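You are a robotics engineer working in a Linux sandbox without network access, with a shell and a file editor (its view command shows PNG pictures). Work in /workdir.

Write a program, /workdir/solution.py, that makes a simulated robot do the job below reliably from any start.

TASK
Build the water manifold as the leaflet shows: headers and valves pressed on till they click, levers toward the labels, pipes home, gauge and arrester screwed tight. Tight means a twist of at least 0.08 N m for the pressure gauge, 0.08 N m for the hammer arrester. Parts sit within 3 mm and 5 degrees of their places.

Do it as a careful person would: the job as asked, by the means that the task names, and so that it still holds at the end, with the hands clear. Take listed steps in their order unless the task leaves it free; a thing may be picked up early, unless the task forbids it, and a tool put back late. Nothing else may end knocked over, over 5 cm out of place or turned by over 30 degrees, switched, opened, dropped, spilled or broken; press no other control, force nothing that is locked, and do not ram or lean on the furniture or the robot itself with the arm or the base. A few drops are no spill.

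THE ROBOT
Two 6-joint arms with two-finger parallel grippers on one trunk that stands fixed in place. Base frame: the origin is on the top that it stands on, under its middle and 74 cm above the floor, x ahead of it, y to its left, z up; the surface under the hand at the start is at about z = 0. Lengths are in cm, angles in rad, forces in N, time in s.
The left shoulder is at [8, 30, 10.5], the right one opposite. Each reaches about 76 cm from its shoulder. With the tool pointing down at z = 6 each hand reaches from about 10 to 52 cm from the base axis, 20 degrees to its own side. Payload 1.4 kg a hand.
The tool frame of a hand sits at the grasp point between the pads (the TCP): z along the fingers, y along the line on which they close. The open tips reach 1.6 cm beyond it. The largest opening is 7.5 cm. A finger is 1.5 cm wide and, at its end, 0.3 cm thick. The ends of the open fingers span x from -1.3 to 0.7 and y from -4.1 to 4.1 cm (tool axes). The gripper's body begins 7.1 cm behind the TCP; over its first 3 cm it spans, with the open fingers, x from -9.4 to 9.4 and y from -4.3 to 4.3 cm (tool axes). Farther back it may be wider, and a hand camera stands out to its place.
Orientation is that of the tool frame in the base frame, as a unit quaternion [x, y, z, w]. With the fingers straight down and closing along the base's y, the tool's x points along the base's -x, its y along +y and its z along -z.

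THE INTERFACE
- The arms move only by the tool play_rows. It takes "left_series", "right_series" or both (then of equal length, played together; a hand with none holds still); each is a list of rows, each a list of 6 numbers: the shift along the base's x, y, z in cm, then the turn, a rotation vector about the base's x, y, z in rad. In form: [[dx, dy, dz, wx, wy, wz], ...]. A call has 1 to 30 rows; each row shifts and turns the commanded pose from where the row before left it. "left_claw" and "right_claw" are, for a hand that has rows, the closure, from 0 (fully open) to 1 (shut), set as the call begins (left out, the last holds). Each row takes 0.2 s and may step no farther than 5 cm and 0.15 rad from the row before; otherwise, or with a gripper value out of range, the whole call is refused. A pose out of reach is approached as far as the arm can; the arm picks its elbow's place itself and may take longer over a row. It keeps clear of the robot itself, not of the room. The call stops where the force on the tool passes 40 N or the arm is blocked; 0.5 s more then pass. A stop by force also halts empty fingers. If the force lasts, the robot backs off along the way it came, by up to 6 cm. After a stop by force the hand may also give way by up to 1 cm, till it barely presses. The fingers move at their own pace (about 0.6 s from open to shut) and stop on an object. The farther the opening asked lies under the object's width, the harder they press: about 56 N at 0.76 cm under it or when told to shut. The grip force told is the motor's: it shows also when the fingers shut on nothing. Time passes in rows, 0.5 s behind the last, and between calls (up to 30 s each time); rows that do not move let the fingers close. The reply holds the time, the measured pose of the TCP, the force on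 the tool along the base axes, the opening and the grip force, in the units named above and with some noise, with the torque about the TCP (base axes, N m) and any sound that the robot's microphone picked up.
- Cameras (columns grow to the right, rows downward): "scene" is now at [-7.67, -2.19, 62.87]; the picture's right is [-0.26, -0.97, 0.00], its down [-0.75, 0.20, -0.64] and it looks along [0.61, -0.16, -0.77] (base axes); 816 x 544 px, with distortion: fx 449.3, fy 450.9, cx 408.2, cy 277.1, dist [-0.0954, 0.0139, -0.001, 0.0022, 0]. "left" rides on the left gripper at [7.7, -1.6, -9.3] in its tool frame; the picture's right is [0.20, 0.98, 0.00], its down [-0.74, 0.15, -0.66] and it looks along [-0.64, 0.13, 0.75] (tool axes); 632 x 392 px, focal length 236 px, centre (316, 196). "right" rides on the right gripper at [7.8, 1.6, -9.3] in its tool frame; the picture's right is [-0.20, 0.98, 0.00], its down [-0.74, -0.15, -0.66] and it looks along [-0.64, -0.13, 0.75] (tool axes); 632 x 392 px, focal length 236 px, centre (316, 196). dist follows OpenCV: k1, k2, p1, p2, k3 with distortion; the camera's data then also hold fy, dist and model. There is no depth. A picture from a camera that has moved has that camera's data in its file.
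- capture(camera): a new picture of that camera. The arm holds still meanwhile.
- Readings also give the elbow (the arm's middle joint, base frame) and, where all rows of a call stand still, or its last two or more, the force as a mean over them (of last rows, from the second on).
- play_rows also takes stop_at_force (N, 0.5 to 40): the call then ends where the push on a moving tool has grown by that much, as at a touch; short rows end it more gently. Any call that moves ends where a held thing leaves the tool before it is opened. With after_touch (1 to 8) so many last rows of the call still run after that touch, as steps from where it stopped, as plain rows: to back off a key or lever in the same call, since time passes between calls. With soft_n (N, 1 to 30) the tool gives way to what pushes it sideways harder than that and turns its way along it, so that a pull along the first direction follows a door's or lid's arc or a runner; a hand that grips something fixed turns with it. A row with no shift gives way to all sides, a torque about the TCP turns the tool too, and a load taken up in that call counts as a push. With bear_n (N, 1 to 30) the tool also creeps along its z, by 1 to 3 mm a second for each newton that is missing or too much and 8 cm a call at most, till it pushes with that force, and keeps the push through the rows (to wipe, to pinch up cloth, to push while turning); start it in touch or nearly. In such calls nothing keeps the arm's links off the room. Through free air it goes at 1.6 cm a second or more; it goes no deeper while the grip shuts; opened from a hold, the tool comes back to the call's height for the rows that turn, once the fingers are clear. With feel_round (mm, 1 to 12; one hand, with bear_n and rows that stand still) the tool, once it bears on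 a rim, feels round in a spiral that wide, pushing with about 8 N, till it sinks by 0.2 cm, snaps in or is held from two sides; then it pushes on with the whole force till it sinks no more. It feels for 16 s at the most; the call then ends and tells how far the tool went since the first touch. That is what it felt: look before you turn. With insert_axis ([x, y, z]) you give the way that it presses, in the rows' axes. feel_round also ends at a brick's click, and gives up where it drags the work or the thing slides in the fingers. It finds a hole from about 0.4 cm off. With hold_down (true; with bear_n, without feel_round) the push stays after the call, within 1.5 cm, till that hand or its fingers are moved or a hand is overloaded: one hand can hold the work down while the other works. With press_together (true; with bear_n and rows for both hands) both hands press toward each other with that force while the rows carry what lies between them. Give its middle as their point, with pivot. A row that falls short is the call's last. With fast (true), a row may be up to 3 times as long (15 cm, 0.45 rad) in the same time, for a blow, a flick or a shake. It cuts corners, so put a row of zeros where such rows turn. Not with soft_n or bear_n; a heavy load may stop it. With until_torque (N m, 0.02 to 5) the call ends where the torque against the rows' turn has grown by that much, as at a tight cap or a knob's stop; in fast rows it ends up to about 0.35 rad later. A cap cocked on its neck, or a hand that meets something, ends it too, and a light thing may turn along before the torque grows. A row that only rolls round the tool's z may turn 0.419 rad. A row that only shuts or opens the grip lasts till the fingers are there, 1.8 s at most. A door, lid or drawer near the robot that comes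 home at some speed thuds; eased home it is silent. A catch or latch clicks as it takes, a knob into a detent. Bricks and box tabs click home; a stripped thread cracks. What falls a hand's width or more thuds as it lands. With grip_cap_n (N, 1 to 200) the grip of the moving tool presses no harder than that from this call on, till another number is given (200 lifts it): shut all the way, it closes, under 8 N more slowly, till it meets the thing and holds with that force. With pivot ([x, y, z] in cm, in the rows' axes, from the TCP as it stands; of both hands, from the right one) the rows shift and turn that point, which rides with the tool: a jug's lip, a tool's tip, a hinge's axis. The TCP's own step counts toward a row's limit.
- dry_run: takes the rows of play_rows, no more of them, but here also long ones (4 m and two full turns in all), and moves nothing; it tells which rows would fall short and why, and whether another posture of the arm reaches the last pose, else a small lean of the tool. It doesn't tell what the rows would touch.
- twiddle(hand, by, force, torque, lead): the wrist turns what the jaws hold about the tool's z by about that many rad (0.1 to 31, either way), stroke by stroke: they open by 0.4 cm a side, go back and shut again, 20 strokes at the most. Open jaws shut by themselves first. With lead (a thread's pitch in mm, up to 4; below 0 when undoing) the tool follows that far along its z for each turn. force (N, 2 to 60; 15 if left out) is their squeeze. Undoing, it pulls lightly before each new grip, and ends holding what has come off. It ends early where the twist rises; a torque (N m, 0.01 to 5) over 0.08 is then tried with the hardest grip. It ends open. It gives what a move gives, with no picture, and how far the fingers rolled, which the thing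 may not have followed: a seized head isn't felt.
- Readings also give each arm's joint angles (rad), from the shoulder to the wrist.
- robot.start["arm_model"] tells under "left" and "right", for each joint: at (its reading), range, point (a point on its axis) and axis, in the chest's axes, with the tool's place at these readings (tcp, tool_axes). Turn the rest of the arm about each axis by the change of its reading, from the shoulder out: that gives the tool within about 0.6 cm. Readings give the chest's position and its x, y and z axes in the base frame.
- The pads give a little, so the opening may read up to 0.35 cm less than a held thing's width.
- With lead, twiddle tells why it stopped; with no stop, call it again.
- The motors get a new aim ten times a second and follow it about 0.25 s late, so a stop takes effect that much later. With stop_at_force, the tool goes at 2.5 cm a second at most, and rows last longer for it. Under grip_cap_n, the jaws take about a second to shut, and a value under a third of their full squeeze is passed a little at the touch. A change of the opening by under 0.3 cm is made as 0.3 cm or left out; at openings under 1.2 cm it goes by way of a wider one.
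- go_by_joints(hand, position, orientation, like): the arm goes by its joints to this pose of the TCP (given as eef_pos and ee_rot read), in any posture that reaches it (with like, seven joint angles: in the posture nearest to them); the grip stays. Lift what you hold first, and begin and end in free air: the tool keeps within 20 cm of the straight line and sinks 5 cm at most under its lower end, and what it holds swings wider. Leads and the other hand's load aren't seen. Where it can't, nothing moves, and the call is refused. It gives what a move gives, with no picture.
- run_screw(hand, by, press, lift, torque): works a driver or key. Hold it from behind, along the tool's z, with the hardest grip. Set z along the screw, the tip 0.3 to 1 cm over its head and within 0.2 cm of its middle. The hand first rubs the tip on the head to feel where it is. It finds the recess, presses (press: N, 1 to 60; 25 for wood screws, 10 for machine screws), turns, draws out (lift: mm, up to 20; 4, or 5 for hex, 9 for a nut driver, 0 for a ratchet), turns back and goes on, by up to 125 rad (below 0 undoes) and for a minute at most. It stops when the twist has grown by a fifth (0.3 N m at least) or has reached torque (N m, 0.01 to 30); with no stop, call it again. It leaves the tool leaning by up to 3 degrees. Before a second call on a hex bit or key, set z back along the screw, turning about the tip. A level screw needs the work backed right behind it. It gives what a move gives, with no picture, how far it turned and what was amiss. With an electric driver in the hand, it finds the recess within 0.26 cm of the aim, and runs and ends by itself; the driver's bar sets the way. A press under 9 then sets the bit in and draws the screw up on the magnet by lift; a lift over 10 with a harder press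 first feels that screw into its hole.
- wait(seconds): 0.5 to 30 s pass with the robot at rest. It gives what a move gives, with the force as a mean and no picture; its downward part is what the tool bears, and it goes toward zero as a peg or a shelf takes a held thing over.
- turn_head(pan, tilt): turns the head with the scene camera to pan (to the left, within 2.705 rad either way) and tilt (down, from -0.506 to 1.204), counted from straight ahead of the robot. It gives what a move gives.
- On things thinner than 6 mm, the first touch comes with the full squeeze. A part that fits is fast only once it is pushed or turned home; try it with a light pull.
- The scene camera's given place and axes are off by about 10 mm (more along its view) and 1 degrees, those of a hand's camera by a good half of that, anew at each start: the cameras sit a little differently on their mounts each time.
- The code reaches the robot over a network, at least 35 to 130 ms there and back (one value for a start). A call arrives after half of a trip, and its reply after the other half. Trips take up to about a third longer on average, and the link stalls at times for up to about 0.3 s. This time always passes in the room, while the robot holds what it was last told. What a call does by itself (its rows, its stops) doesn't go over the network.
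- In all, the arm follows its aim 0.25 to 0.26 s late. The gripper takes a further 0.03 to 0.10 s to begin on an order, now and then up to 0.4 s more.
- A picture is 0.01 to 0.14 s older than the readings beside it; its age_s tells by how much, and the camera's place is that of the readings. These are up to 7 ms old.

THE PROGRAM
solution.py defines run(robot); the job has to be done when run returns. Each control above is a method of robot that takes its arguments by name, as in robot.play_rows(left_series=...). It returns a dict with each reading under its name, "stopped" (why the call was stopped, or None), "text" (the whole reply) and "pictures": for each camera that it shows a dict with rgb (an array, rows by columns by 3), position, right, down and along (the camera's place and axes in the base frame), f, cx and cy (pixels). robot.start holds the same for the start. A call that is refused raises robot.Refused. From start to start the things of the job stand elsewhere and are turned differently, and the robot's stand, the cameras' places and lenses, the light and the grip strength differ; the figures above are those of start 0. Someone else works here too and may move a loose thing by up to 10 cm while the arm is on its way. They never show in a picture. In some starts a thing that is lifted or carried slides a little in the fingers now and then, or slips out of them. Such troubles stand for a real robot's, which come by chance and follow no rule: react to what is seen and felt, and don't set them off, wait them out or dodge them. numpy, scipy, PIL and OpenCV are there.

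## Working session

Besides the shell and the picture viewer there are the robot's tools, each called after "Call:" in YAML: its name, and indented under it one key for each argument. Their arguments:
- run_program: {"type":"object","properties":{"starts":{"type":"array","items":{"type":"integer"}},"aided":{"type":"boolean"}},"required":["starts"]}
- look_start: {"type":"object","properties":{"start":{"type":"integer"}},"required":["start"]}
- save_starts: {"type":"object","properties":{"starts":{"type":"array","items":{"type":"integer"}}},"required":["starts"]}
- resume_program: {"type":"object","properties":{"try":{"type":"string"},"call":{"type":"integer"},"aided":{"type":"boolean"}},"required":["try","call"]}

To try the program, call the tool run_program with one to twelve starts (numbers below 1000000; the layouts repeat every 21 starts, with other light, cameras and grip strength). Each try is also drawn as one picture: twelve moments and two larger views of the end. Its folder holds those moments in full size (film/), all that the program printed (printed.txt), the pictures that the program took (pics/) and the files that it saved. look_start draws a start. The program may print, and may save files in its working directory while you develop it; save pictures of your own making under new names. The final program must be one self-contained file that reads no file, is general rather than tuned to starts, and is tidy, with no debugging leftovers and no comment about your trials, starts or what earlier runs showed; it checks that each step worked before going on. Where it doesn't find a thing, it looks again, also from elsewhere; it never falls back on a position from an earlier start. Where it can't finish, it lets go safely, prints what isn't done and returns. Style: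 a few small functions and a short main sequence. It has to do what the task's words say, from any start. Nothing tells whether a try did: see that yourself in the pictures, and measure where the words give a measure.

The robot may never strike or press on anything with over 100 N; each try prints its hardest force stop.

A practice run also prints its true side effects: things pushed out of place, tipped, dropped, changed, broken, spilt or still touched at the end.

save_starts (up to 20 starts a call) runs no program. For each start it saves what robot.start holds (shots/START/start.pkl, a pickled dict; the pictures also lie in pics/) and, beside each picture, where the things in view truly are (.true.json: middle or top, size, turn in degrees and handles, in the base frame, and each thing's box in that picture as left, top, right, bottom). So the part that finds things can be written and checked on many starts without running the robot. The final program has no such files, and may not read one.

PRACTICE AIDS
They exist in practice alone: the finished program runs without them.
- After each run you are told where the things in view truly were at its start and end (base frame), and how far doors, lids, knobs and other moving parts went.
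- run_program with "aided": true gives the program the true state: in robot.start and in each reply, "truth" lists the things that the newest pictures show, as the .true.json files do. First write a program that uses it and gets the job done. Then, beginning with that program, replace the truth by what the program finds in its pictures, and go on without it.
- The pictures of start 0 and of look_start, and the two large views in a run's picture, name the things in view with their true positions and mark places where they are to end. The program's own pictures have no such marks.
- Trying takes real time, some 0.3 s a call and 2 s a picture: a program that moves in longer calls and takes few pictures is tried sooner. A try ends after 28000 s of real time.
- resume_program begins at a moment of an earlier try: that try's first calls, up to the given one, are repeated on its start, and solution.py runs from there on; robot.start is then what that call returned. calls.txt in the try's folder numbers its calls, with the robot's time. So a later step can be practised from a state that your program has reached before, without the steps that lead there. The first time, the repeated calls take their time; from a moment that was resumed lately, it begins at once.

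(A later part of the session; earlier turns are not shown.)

```bash
cd /workdir; cat src/40_view* src/45_find*
```

```text
# ---------------------------------------------------------------- pictures
# A scene is a list of (body, pose).

class View:
    """An undistorted picture; T is the pose of its camera."""

    def __init__(self, pic):
        self.focal = np.array([pic["f"], pic.get("fy", pic["f"])])
        self.centre = np.array([pic["cx"] - 0.5, pic["cy"] - 0.5])
        rgb = np.ascontiguousarray(pic["rgb"])
        if "dist" in pic:
            K = np.vstack([np.c_[np.diag(self.focal), self.centre], EZ])
            rgb = cv2.undistort(rgb, K, np.asarray(pic["dist"], float))
        self.rgb, self.size = np.float32(rgb), np.array(rgb.shape[1::-1])
        axes = np.column_stack([pic["right"], pic["down"], pic["along"]])
        self.T = pose(Rotation.from_matrix(axes).as_matrix(), pic["position"])

    def project(self, pts, T=HERE):
        c = apply(inv(self.T) @ T, pts)
        return c[..., :2] / np.maximum(c[..., 2:], 0.5) * self.focal + self.centre

    def rays(self, uv):
        return np.c_[(uv - self.centre) / self.focal, np.ones(len(uv))] @ self.T[:3, :3].T

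    def on_level(self, uv, z):
        d = self.rays(uv)
        return self.T[:3, 3] + d * ((z - self.T[2, 3]) / np.minimum(d[:, 2], -1e-3))[:, None]

    def grid(self, step):
        return np.mgrid[step // 2:self.size[0]:step, step // 2:self.size[1]:step].reshape(2, -1).T

    def inside(self, uv, border=4):
        return ((uv > border) & (uv < self.size - 1 - border)).all(-1)

    def sample(self, image, uv):
        uv = np.clip(uv + 0.5, 0, self.size - 1).astype(int)
        return image[uv[..., 1], uv[..., 0]]

    def cast(self, scene, uv):
        """What these pixels should show: depth, number of the solid (0 on: of the first body) and colour."""
        rays, count = self.rays(uv), 0
        far, solid, colour = np.full(len(uv), np.inf), np.full(len(uv), -1), np.full(len(uv), ANY)
        for body, T in scene:
            d, k = body.cast(apply(inv(T), self.T[:3, 3]), rays @ T[:3, :3])
            hit = d < far
            far[hit], solid[hit], colour[hit] = d[hit], count + k[hit], body.colour[k[hit]]
            count += len(body.solids)
        return far, solid, colour

    def balance(self, scene):
        """Works out shades that don't depend on the light, taking the wood and the plate as the standard."""
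        mix = np.float32([[1 / 6] * 3, [1, 0, -1], [-2.34, 4, -1.66]])
        shade = cv2.transform(np.log(cv2.GaussianBlur(self.rgb, (0, 0), 0.6) + 10), mix)
        uv = self.grid(20)
        colour = self.cast(scene, uv)[2]
        known = (colour == WOOD) | (colour == GREY)
        shade -= np.median((self.sample(shade, uv) - SHADES[colour])[known if known.sum() > 20 else ...], 0)
        self.shade = np.clip(shade, np.float32([-9, -0.5, -1.4]), np.float32([9, 1, 0.56]))
        self.glint = np.clip((self.rgb.min(2) - 170) / 50, 0, 1)
        hues = np.vstack([SHADES[:GREY, 1:], [(0.15, 0)]]).astype(np.float32)
        self.hue = np.argmin([(self.shade[..., 1] - a) ** 2 + (self.shade[..., 2] - b) ** 2 for a, b in hues], 0)
        return self

    def outline(self, body, T, others, spacing=3.0):
        """The visible points of a body's outline, with their normals and the colours on either side."""
        pts, edges = body.rim(apply(inv(T), self.T[:3, 3]), spacing / self.focal[0])
        uv, depth = self.project(pts, T), apply(inv(self.T) @ T, pts)[:, 2]
        ok = self.inside(uv) & (depth > 2)
        pts, edges, uv, depth = pts[ok], edges[ok], uv[ok], depth[ok]
        along = self.project(pts + 0.01 * (body.verts[edges[:, 1]] - body.verts[edges[:, 0]]), T) - uv
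        out = self.project(pts + 0.01 * (body.planes[edges[:, 2], :3] + body.planes[edges[:, 3], :3]), T) - uv
        n = along[:, ::-1] * (1, -1)
        n *= (np.sign((n * out).sum(1)) / (norm(n, axis=1) + 1e-12))[:, None]
        far, solid, colour = (a.reshape(2, -1) for a in self.cast([(body, T), *others], np.r_[uv - 1.2 * n, uv + 1.2 * n]))
        ok = (solid[0] == edges[:, 4]) & (far[1] > depth - 0.3) & (colour[0] != colour[1])
        return SimpleNamespace(pts=pts[ok], uv=uv[ok], n=n[ok], inner=colour[0][ok], outer=colour[1][ok])

    def edges_near(self, line, reach):
        """How far along its normal the real edge lies from each outline point, and how clear it is."""
        s, rows = np.arange(-reach - 3, reach + 3.01, 0.5), np.arange(len(line.uv))
        xy = np.float32(line.uv[:, None] + s[:, None] * line.n[:, None])
        aside = np.float32(line.n[:, None, ::-1] * (1, -1))

        def profile(image):
            return sum(cv2.remap(image, xy + k * aside, None, cv2.INTER_LINEAR, borderMode=cv2.BORDER_REPLICATE)
                       for k in (-1, 0, 1)) / 3

        def fall(f, w):
            c, n = np.cumsum(f, 1) - f / 2, f.shape[1]
            return (2 * c[:, 6:n - 6] - c[:, 6 - w:n - 6 - w] - c[:, 6 + w:n - 6 + w]) / w

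        shade, shiny = profile(self.shade), (line.inner <= COPPER) & ~np.isin(line.outer, (WHITE, CREAM))
        shade += (SHADES[line.inner][:, None] - shade) * (profile(self.glint) * shiny[:, None])[..., None]
        contrast = SHADES[line.inner] - SHADES[line.outer]
        clear = (fall(shade, 5) * (contrast / norm(contrast, axis=1)[:, None])[:, None]).sum(2)
        s = s[6:-6]
        k = np.argmax(clear * np.exp(-0.5 * (s / reach) ** 2), 1)
        rgb = profile(self.rgb)
        sharp = (fall(rgb, 3) * fall(rgb, 6)[rows, k][:, None]).sum(2)
        j = np.clip(np.argmax(np.where(abs(np.arange(len(s)) - k[:, None]) <= 2, sharp, -1e9), 1), 1, len(s) - 2)
        a, b, c = sharp[rows, j - 1], sharp[rows, j], sharp[rows, j + 1]
        return s[j] + 0.5 * np.clip(0.5 * (a - c) / np.minimum(a - 2 * b + c, -1e-6), -1, 1), clear[rows, k]


def fit(view, body, T, others, spread, reaches=(7, 4, 3, 2, 2), pivot=None, start=None):
    """Moves a body from T until its outline lies on the picture's edges. spread tells how far it may be from
    T (shifts and turns about pivot, in the view's frame). Returns the pose, the share of the outline that
    matches, and the number of outline points."""
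    pivot = apply(T, body.mid) if pivot is None else pivot
    spin = body.spin * np.r_[np.cross(T[:3, 2], pivot - T[:3, 3]), T[:3, 2]]
    firmness = np.linalg.inv(np.diag(np.square(spread)) + np.outer(spin, spin))
    guess, T = T, T if start is None else start
    for reach in reaches:
        line = view.outline(body, T, others)
        if len(line.uv) < 8:
            return SimpleNamespace(T=T, match=0.0, count=0, info=np.zeros((6, 6)))
        offset, clear = view.edges_near(line, reach)
        pts = apply(T, line.pts)
        c = apply(inv(view.T), pts)
        slope = np.c_[line.n, -(line.n * c[:, :2]).sum(1) / c[:, 2]] * view.focal[0] / c[:, 2:] @ view.T[:3, :3].T
        moved = T @ inv(guess)
        J = np.c_[slope, np.cross(pts - apply(moved, pivot), slope)]
        gone = np.r_[apply(moved, pivot) - pivot, rotvec(moved[:3, :3])]
        prior, x = reach ** 2 * firmness, np.zeros(6)
        for width in (0.8, 0.6, 0.4, 0.3, 0.3):
            w = (clear > 0.1) / (1 + ((offset - J @ x) / (reach * width)) ** 2)
            info = J.T @ (w[:, None] * J)
            x = np.linalg.solve(info + prior, J.T @ (w * offset) - prior @ gone)
        T = shift(x[:3]) @ turn(x[3:], apply(moved, pivot)) @ T
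    match = np.mean((abs(offset - J @ x) < 1.0) & (clear > 0.1))
    return SimpleNamespace(T=T, match=match, count=len(pts), info=info / reach ** 2)


def likeliest(view, body, T, others, moves, count=3):
    """The few of these moves of a body that bring its outline onto the picture's edges best."""
    line = view.outline(body, T, others, 5.0)
    if len(line.uv) < 8:
        return []
    uv = view.project(apply(T, line.pts) @ moves[:, :3, :3].transpose(0, 2, 1) + moves[:, None, :3, 3])
    shade, contrast = cv2.GaussianBlur(view.shade, (0, 0), 1.3), SHADES[line.inner] - SHADES[line.outer]
    inner, outer = (view.sample(shade, uv + side * line.n) for side in (-2.5, 2.5))
    score = np.clip(((inner - outer) * contrast / norm(contrast, axis=1)[:, None]).sum(2), -0.2, 0.4).mean(1)
    found = []
    for _ in range(count):
        found.append(score.argmax())
        score[norm(uv - uv[found[-1]], axis=2).mean(1) < 7] = -9
    return [moves[k] @ T for k in found]


def track(view, body, T, others, spread, reach=20):
    """Like fit, for a body that may be as many as reach pixels from where it is expected in the picture."""
    first = fit(view, body, T, others, spread)
    if first.match > 0.75 and first.count > 250:
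        return first
    eye, ray = view.T[:3, 3], unit(apply(T, body.mid) - view.T[:3, 3])
    steps = np.arange(-reach, reach + 1, 2) / view.focal[0]
    swings = np.array([turn(frame(eye, ray, view.T[:3, 0])[:3, :2] @ v, eye) for v in product(steps, steps)])
    fits = [fit(view, body, T, others, spread, start=start) for start in likeliest(view, body, T, others, swings)]
    return max([first, *fits], key=lambda f: f.match * min(f.count, 40))


# ---------------------------------------------------------------- finding parts

@dataclass(eq=False)
class Part:
    kind: Kind
    T: np.ndarray
    match: float = 1.0
    sure: bool = False  # seen clearly and from close by

    @property
    def place(self):
        return apply(self.T, self.kind.body.mid)


@lru_cache(None)
def core_points(kind):
    """Points along the middle of each solid, with their hues."""
    pts, hues = [], []
    for colour, corners in (solid for solid in kind.body.solids if solid[0] != HOLE):
        lo, hi = corners.min(0), corners.max(0)
        half = np.maximum((hi - lo) / 2 - max(0.5, (hi - lo).min() / 2), 0)
        axes = [np.linspace(-h, h, 1 + min(int(1.5 * h), 4)) if h > 0.7 else [0] for h in half]
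        pts += [(lo + hi) / 2 + p for p in product(*axes)]
        hues += [min(colour, GREY)] * (len(pts) - len(hues))
    return np.array(pts), np.array(hues)


@lru_cache(None)
def stencil(kind, rest):
    """For a way of resting: the pose about an anchor of the key colour, the anchor's height, and marks
    (point, hue, weight) that tell where a hue should show and, by weights below zero, where it shouldn't."""
    pts, hues = core_points(kind)
    T = shift(-apply(kind.rests[rest], pts[hues == kind.key].mean(0))) @ kind.rests[rest]
    verts = apply(T, kind.body.verts)
    weights = 1 / np.sqrt(np.bincount(hues)[hues])
    a = np.arange(0, 2 * np.pi, np.pi / 6)
    ways = np.c_[np.cos(a), np.sin(a), 0 * a]
    level = verts[np.argmax(verts @ ways.T, 0)] * (1, 1, 0) + 0.9 * ways
    main = np.bincount(hues).argmax()
    marks = np.r_[apply(T, pts), level], np.r_[hues, [main] * 12], np.r_[weights / weights.sum(), [-0.06] * 12]
    return T, -verts[:, 2].min(), marks


def guesses(view, kind, seeds, ground, count):
    """Rough poses of a kind whose marks agree with the picture, anchored at the seed pixels; the best first."""
    maps = np.stack([cv2.GaussianBlur(np.float32(view.hue == hue), (0, 0), 1.2) for hue in range(GREY + 1)], -1)
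    found = []
    for rest, R in enumerate(kind.rests):
        T, height, (marks, hues, weights) = stencil(kind, rest)
        spots = view.on_level(seeds, BOARD_TOP + height)
        spots = view.on_level(seeds, ground(spots) + height)
        spots = spots[np.unique((spots / 0.5).round(), axis=0, return_index=True)[1]]
        steps = 1 if kind.round and abs(R[2, 2]) > 0.9 else max(24, int(3 * norm(kind.body.hi - kind.body.lo)))
        turns = [turn(EZ * 2 * np.pi * k / steps) for k in range(steps)]
        score = np.zeros((steps, len(spots)))
        for k, Z in enumerate(turns):
            uv = np.clip(view.project(spots[:, None] + apply(Z, marks)) + 0.5, 0, view.size - 1).astype(int)
            score[k] = maps[uv[..., 1], uv[..., 0], hues] @ weights
        for _ in range(count if len(spots) else 0):
            k, i = np.unravel_index(score.argmax(), score.shape)
            if score[k, i] < 0.25:
                break
            found.append((score[k, i], shift(spots[i]) @ turns[k] @ T))
            alike = abs((np.arange(steps) - k + steps // 2) % steps - steps // 2) <= steps // 6
            score[np.ix_(alike, norm(spots - spots[i], axis=1) < 2.2)] = 0
    return found


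def colour_match(view, part, others):
    """The pixels within a part's outline; how well their hues agree with it, all colours counting alike; and how
    many more of them agree with it than with what lies behind."""
    uv = view.project(part.kind.body.verts, part.T)
    lo, hi = np.maximum(uv.min(0), 0), np.minimum(uv.max(0), view.size - 1)
    step = max(1.0, np.sqrt(np.prod(np.maximum(hi - lo, 0)) / 2500))
    uv = np.mgrid[lo[0]:hi[0]:step, lo[1]:hi[1]:step].reshape(2, -1).T
    far, _, colour = view.cast([(part.kind.body, part.T)], uv)
    uv, far, colour = (a[colour < HOLE] for a in (uv, far, colour))
    behind, _, backdrop = view.cast(others, uv)
    uv, colour, backdrop = (a[far < behind + 0.3] for a in (uv, colour, np.where(backdrop == ANY, WOOD, backdrop)))
    if len(uv) < 10:
        return SimpleNamespace(uv=uv, agreement=0.0, unseen=True, gain=0.0)
    hue, want = view.sample(view.hue, uv), np.minimum(colour, GREY)
    lit = np.clip(view.sample(view.shade, uv)[:, 0] / (SHADES[colour, 0] * 0.5 + 1e-6), 0, 1)
    right = np.select([hue == want, (want <= COPPER) & (view.sample(view.glint, uv) > 0.5),
                       (want + hue == COPPER + RED) & (hue * want > 0), (want == GREY) & (hue == WOOD)],
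                      [np.where(colour >= WHITE, lit, 1), 1, 0.6, 0.4])
    weights = 1 / np.sqrt(np.bincount(colour)[colour])
    unseen = any(np.sum((want == mark) & (hue == mark)) < 4 for mark in (RED, BLUE) if mark in part.kind.body.colour)
    return SimpleNamespace(uv=uv, agreement=right @ weights / weights.sum() * (0.8 if unseen else 1), unseen=unseen,
                           gain=(right - (hue == np.minimum(backdrop, GREY))).sum() * step ** 2)


def overlap(a, b):
    """Whether two parts would take up the same room."""
    return any((p.kind.body.gap(apply(inv(p.T) @ q.T, core_points(q.kind)[0]), 1.0) < 0.05).any()
               for p, q in ((a, b), (b, a)))


def twins(a, b):
    """Whether two sightings are of the same part."""
    return a.kind.family == b.kind.family and norm(a.place - b.place) < 2


def alike(a, b):
    corners = box(*np.c_[a.kind.body.lo, a.kind.body.hi]) * (EZ if a.kind.round else 1)
    return a.kind is b.kind and norm(apply(a.T, corners) - apply(b.T, corners), axis=1).max() < 1.0


def suspects(view, kinds, others, ground, region, count=8):
    """Rough guesses at parts of these kinds within region (a test for points), the likeliest first."""
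    uv, rough = view.grid(2), []
    uv = uv[region(view.on_level(uv, 3.0))]
    for key in sorted({kind.key for kind in kinds}):
        seeds = uv[view.sample(cv2.erode(np.uint8(view.hue == key), np.ones((2, 2))), uv) > 0]
        seeds = seeds[np.unique((view.on_level(seeds, 3.0) / 0.4).round(), axis=0, return_index=True)[1]]
        seeds = seeds[np.isin(view.cast(others, seeds)[2], (WOOD, ANY) + (GREY,) * (key != GREY))]
        rough += [Part(kind, T, score) for kind in kinds if kind.key == key and len(seeds)
                  for score, T in guesses(view, kind, seeds, ground, count)]
    return sorted(rough, key=lambda part: -part.match)


def lookalikes(part):
    """What a part is easily taken for: itself rolled over, a valve end for end or of the other colour."""
    if part.kind.family == "header":
        poses = [part.T @ turn(k * 90 * DEG * EY, 1.6 * EZ) for k in (1, 2, 3)]
        return [Part(part.kind, T) for T in poses if T[2, 2] > -0.5]
    if part.kind.family == "valve":
        flipped = part.T @ turn(np.pi * EX, part.kind.body.mid)
        return [Part(kind, T) for kind in (BLUE_VALVE, RED_VALVE) for T in (part.T, flipped)] + [
            Part(part.kind, part.T @ turn(roll * DEG * EZ)) for roll in (-40, 40)]
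    return []


def weigh(view, rough, others, known=()):
    """Fits guessed parts to a picture's edges, and weighs the evidence for each."""
    found = list(known)
    for guess in rough:
        body, scale = guess.kind.body, view.focal[0] / norm(guess.place - view.T[:3, 3])
        size = norm(body.hi - body.lo)
        near = [(other, T) for other, T in others if hides(view, other, T, guess.place, size / 2 + 2)]
        if any(alike(guess, f.part) for f in found) or colour_match(view, guess, near).agreement < 0.3:
            continue
        reaches = [r for r in (18, 11) if r < scale * size / 15] + [7, 4, 3, 2, 2]
        seen = fit(view, body, guess.T, near, (1.5, 1.5, 0.4, 1.5 / size, 1.5 / size, 0.4), reaches)
        if seen.count > max(10, 0.4 * len(view.outline(body, seen.T, []).uv)):
            colours = colour_match(view, Part(guess.kind, seen.T), near)
            match = seen.match * colours.agreement
            part = Part(guess.kind, seen.T, match, match > 0.45 and scale > 8 and not colours.unseen)
            found.append(SimpleNamespace(part=part, uv=colours.uv, evidence=colours.gain * np.sqrt(match) * (1 + 0.05 * guess.sure)))
    return found


def winners(view, found):
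    """Of parts that would explain the same pixels or take the same room, the one with the most evidence."""
    kept = []
    for f in sorted(found, key=lambda f: -f.evidence):
        taken = np.isfinite(view.cast([(p.kind.body, p.T) for p in kept], f.uv)[0])
        if f.part.match > 0.3 and taken.mean() < 0.4 and not any(overlap(f.part, other) for other in kept):
            kept.append(f.part)
    return kept


def recognise(view, rough, others):
    """Which of these guessed parts, or of their lookalikes, a picture shows."""
    found = weigh(view, rough, others)
    return winners(view, weigh(view, [p for part in winners(view, found) for p in lookalikes(part)], others, found))


def hides(view, body, T, point, radius):
    """Whether a body may show in a picture within radius of a point."""
    eye, middle = view.T[:3, 3], apply(T, body.mid)
    spans = [np.arcsin(min(1.0, r / norm(p - eye))) for p, r in ((point, radius), (middle, norm(body.hi - body.mid)))]
    return max(spans) > 1.5 or angle(point - eye, middle - eye) < sum(spans)
```

```bash
cd /workdir; cat src/50_arm* src/55_seats*
```

```text
# ---------------------------------------------------------------- the arms

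OPEN = 7.5
BAND = np.array([0.0075, 0.0186, 0.018, 0.0185, 0.017, 0.0125])  # how far friction lets each joint trail its aim
STIFFNESS = np.array([8000, 8000, 8000, 1000, 1000, 1000])  # N cm a rad
PARKED = {"left": np.array([-0.55, 0.0, 1.75, 1.35, np.pi / 2, 0]), "right": np.array([-1.65, 0.35, 1.4, 1.35, np.pi / 2, 0])}


class Setback(Exception):
    """A step didn't work out."""


class Arm:
    """One arm. Postures q are joint angles as they are read; poses are true ones, as far as they are known."""

    def __init__(self, robot, hand):
        self.robot, self.hand = robot, hand
        self.base, self.bias = HERE, np.zeros(6)
        self.tare = 1.0  # what the arm's own weight adds, in N at the tool; sag is the rest of it, in each joint
        self.hold(None)
        self.clicked, self.shunned = False, []  # shunned are postures in which something went wrong
        self.note(robot.start)
        self.told_mount = self.mount = inv(self.told) @ View(robot.start["pictures"][hand]).T
        self.relax()

    def listen(self, reply):
        heard = [line for line in reply["text"].splitlines() if line.startswith("heard")]
        self.clicked |= any("snap" in line or "click" in line for line in heard)
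        return reply

    def note(self, reply):
        self.reply, self.width = self.listen(reply), reply[self.hand + "_width"]
        self.told = pose(Rotation.from_quat(reply[self.hand + "_ee_rot"]).as_matrix(), reply[self.hand + "_eef_pos"])

    @property
    def q(self):
        return inverse(self.hand, self.told)

    @property
    def pose(self):
        return self.pose_at(self.q)

    def pose_at(self, q):
        return self.base @ forward(self.hand, q + self.bias)

    def posture_for(self, T):
        return inverse(self.hand, inv(self.base) @ T) - self.bias

    def load(self, T):
        """What the hand holds, as a scene, with the tool at a pose."""
        return [(self.held.kind.body, T @ self.held.T)] if self.held else []

    def shape(self, q, first_link=0):
        """The arm in a posture as a scene: the hand, what it holds, and the links from first_link on."""
        T, joints = links(self.hand, q + self.bias)
        T, joints = self.base @ T, apply(self.base, [joints[0] - 7 * EZ, *joints])
        bones = [(body, frame(a, b - a, np.cross(b - a, (1, 2, 0.1)))) for body, a, b in zip(LINKS, joints, joints[1:])]
        return [(hand_body(round(self.width, 1)), T), *self.load(T), *bones[first_link:]]

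    def capture(self):
        """A picture from the hand's camera, placed in the tool's frame."""
        view = View(self.listen(self.robot.capture(camera=self.hand))["pictures"][self.hand])
        self.told, view.T = view.T @ inv(self.told_mount), self.mount
        return view

    def lead(self, q, point=(0, 0, 0)):
        """How far its aim must lead each of the soft joints to hold up one newton at a point of the tool's frame."""
        heights = forward(self.hand, q + 1e-4 * np.eye(7, 6))[:, 2] @ np.r_[point, 1]
        return (heights[:6] - heights[6]) / 1e-4 / STIFFNESS

    def band(self, q):
        """How far friction lets the joints trail their aims in a posture; it grows with the load on them."""
        load = 0.17 * self.held.kind.weight * abs(self.lead(q)) if self.held else np.zeros(6)
        return BAND + (0, max(0.0193 * np.sin(q[1]), -0.006) + load[1], load[2], 0, 0, 0)

    def aim_for(self, q, push=0.0):
        """The command that keeps the arm in a posture, bearing its load and pushing down with a force."""
        load = self.held.kind.weight * self.lead(q, self.held.place) if self.held else 0
        aim = q + load + (self.tare - push) * self.lead(q) + self.sag
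        return forward(self.hand, np.clip(aim, Q_LOW + 0.01, Q_HIGH - 0.01))

    def relax(self):
        """Aims the arm afresh at where it is, so that it presses on nothing."""
        self.aim = self.aim_for(self.q)
        try:
            self.note(self.robot.go_by_joints(hand=self.hand, position=self.aim[:3, 3].tolist(),
                                              orientation=Rotation.from_matrix(self.aim[:3, :3]).as_quat().tolist()))
        except self.robot.Refused:
            self.aim = self.told

    def rows(self, rows, **options):
        """Plays rows; returns why they were stopped, if they were."""
        self.note(self.robot.play_rows(**{self.hand + "_series": np.asarray(rows, float).tolist()}, **options))
        return self.reply["stopped"]

    def play(self, postures, push=0.0):
        """Aims at these postures one after the other."""
        aims = [self.aim_for(q, push) for q in postures]
        while aims:
            rows = []
            while aims and len(rows) < 30:
                step = step_between(self.aim, aims[0])
                count = 1 + int(max(norm(step[:3]) / 4.8, norm(step[3:]) / 0.145))
                rows.append(step / count)
                self.aim = aims.pop(0) if count == 1 else pose(rot(rows[-1][3:]) @ self.aim[:3, :3], self.aim[:3, 3] + rows[-1][:3])
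            stopped = self.rows(rows)
            if stopped or "out of reach" in self.reply["text"]:
                self.relax()
            if stopped:
                raise Setback(stopped)

    def follow(self, route, pace=1.0, push=0.0):
        """Goes smoothly through the postures of a route, leading each joint by its friction."""
        route = np.array([self.q, *np.clip(route, Q_LOW + 0.02, Q_HIGH - 0.02)])
        lengths = np.r_[0, np.cumsum(abs(np.diff(route, axis=0) * (1.2, 1.2, 1, 0.8, 0.8, 0.7)).max(1) + 1e-6)]
        count = 3 + int(lengths[-1] / (0.075 * pace))
        at = lengths[-1] * (1 - np.cos(np.pi * np.arange(count + 1) / count)) / 2
        path = np.column_stack([np.interp(at, lengths, joint) for joint in route.T])
        way = np.diff(path, axis=0) / np.diff(at)[:, None] * min(lengths[-1], 0.2)
        self.play([q + 0.95 * self.band(q) * np.tanh(v / 0.006) for q, v in zip(path[1:], way)], push)

    def slide(self, T):
        """Goes to a pose along a straight line, as far as that is within reach."""
        here = self.pose
        step = step_between(here, T)
        self.follow([self.posture_for(pose(rot(k * step[3:]) @ here[:3, :3], here[:3, 3] + k * step[:3]))
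                     for k in (0.2, 0.4, 0.6, 0.8, 1)], 0.6)

    def settle(self, T, free=True, shake=1.5, swings=7, push=0.0):
        """Gets to a near pose exactly: a dying tremble frees the joints from their friction. In free air, what it
        still misses by is put down to the arm's weight."""
        goal = self.posture_for(T)
        if leeway(goal) < -0.05:
            raise Setback("out of reach")
        band = self.band(goal)
        tremble = np.outer(np.linspace(shake, 0.85, swings) * (-1) ** np.arange(swings), 1.15 * band * (1, 1, -1, 1, 1, 1))
        self.play([*(goal + np.repeat(tremble, 2, 0)), goal], push)
        miss, lead = goal - self.q, self.lead(goal)
        if free and abs(miss).max() < 0.05 and "out of reach" not in self.reply["text"]:
            extra = 0.5 * (miss / band ** 2) @ lead / ((lead / band ** 2) @ lead)
            self.tare = np.clip(self.tare + extra, -1, 3.5)
            self.sag = np.clip(self.sag + 0.7 * miss - extra * lead, -0.04, 0.04)

    def lower(self, T, push=0.0):
        """Goes down to a pose at which it may touch something; returns by how much it misses."""
        self.slide(backed(T, 0.2))
        for _ in range(3):
            self.settle(T, False, 1.15, 4, push)
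            if norm((self.pose - T)[:3, 3]) < 0.2:
                break
        return norm((self.pose - T)[:3, 3])

    def jiggle(self, poses):
        """Goes slowly through near poses, trembling a different way at each, so that a part finds its hole."""
        aims, signs = [], hadamard(8)[:, 1:7]
        for k, q in enumerate(self.posture_for(np.array(poses))):
            aims += 2 * [q + 1.25 * self.band(q) * signs[k // 2 % 8] * (-1) ** k]
        self.play([*aims, q])

    def arrive(self, T):
        """Settles at a pose in free air, again if it misses; most exactly along the line on which the fingers close."""
        for within in (0.22, 0.25, 0.3, 0.35, 0.45):
            self.settle(T, True, 1.2, 4)
            if norm((inv(T) @ self.pose)[:3, 3] * (0.7, 1, 0.6)) < within:
                return
        raise Setback("the %s hand doesn't get to its place" % self.hand)

    def hold(self, part, grip=None):
        """Notes what the fingers hold: a Part with its pose in the tool's frame. anchor is that pose before any slip."""
        self.held, self.anchor, self.grip, self.sag = part, part and part.T, grip, np.zeros(6)

    def set_width(self, width, **options):
        self.rows([np.zeros(6)], **{self.hand + "_claw": float(np.clip(1 - width / OPEN, 0, 1))}, **options)


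def backed(T, distance):
    """Tool poses drawn back upward, square to the line on which the fingers close."""
    up, back = EZ - T[..., 2:3, 1] * T[..., :3, 1], np.array(T)
    back[..., :3, 3] += distance * up / norm(up, axis=-1, keepdims=True)
    return back


def calibrate(arm, sightings):
    """Fits the joints' offsets, the arm's stand and its camera's mount to pictures of the plate."""
    def errors(x):
        base, mount = shift(x[6:9]) @ turn(x[9:12], (30, -10, 0)), arm.finger_mount @ shift(x[12:15]) @ turn(x[15:])
        off = [s.weight @ step_between(s.plate, base @ forward(arm.hand, s.q + x[:6]) @ mount @ s.seen) for s in sightings]
        return np.concatenate([x / spread, *off]), base, mount

    spread = np.r_[[0.04] * 6, 1, 1, 0.3, 0.004, 0.004, 0.015, [0.08] * 3, [0.006] * 3]
    x = least_squares(lambda x: errors(x)[0], np.zeros(18), x_scale=spread, loss="soft_l1", f_scale=2).x
    arm.bias, (_, arm.base, arm.mount) = x[:6], errors(x)


# ---------------------------------------------------------------- the job, in the leaflet's order

NUT_SEAT, VALVE_SEAT, PIPE_SEAT = 3.3, 3.38, 8.05
# How far above its seat each family meets the rim, and under which height it has entered for sure.
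ENTRY = {"header": (2.6, 1.55), "gauge": (1.0, 0.7), "arrester": (1.05, 0.68), "valve": (2.25, 1.8), "pipe": (2.1, 1.35)}


def outlet(kind, row, number, height):
    return Part(kind, shift((row, FIRST_OUTLET - PITCH * number, height)))


STEPS = [[outlet(HOT, HOT_ROW, 0, 0), outlet(COLD, COLD_ROW, 0, 0)],
         [Part(ARRESTER, shift((HOT_ROW, FIRST_OUTLET + stud_at(2), NUT_SEAT))),
          Part(GAUGE, shift((COLD_ROW, FIRST_OUTLET + stud_at(4), NUT_SEAT)))],
         [outlet(RED_VALVE, HOT_ROW, k, VALVE_SEAT) for k in range(2)],
         [outlet(BLUE_VALVE, COLD_ROW, k, VALVE_SEAT) for k in range(4)],
         [*(outlet(RED_PIPE, HOT_ROW, k, PIPE_SEAT) for k in range(2)),
          *(outlet(BLUE_PIPE, COLD_ROW, k, PIPE_SEAT) for k in range(3)), outlet(WHITE_PIPE, COLD_ROW, 3, PIPE_SEAT)]]
SEATS = [seat for step in STEPS for seat in step]
```

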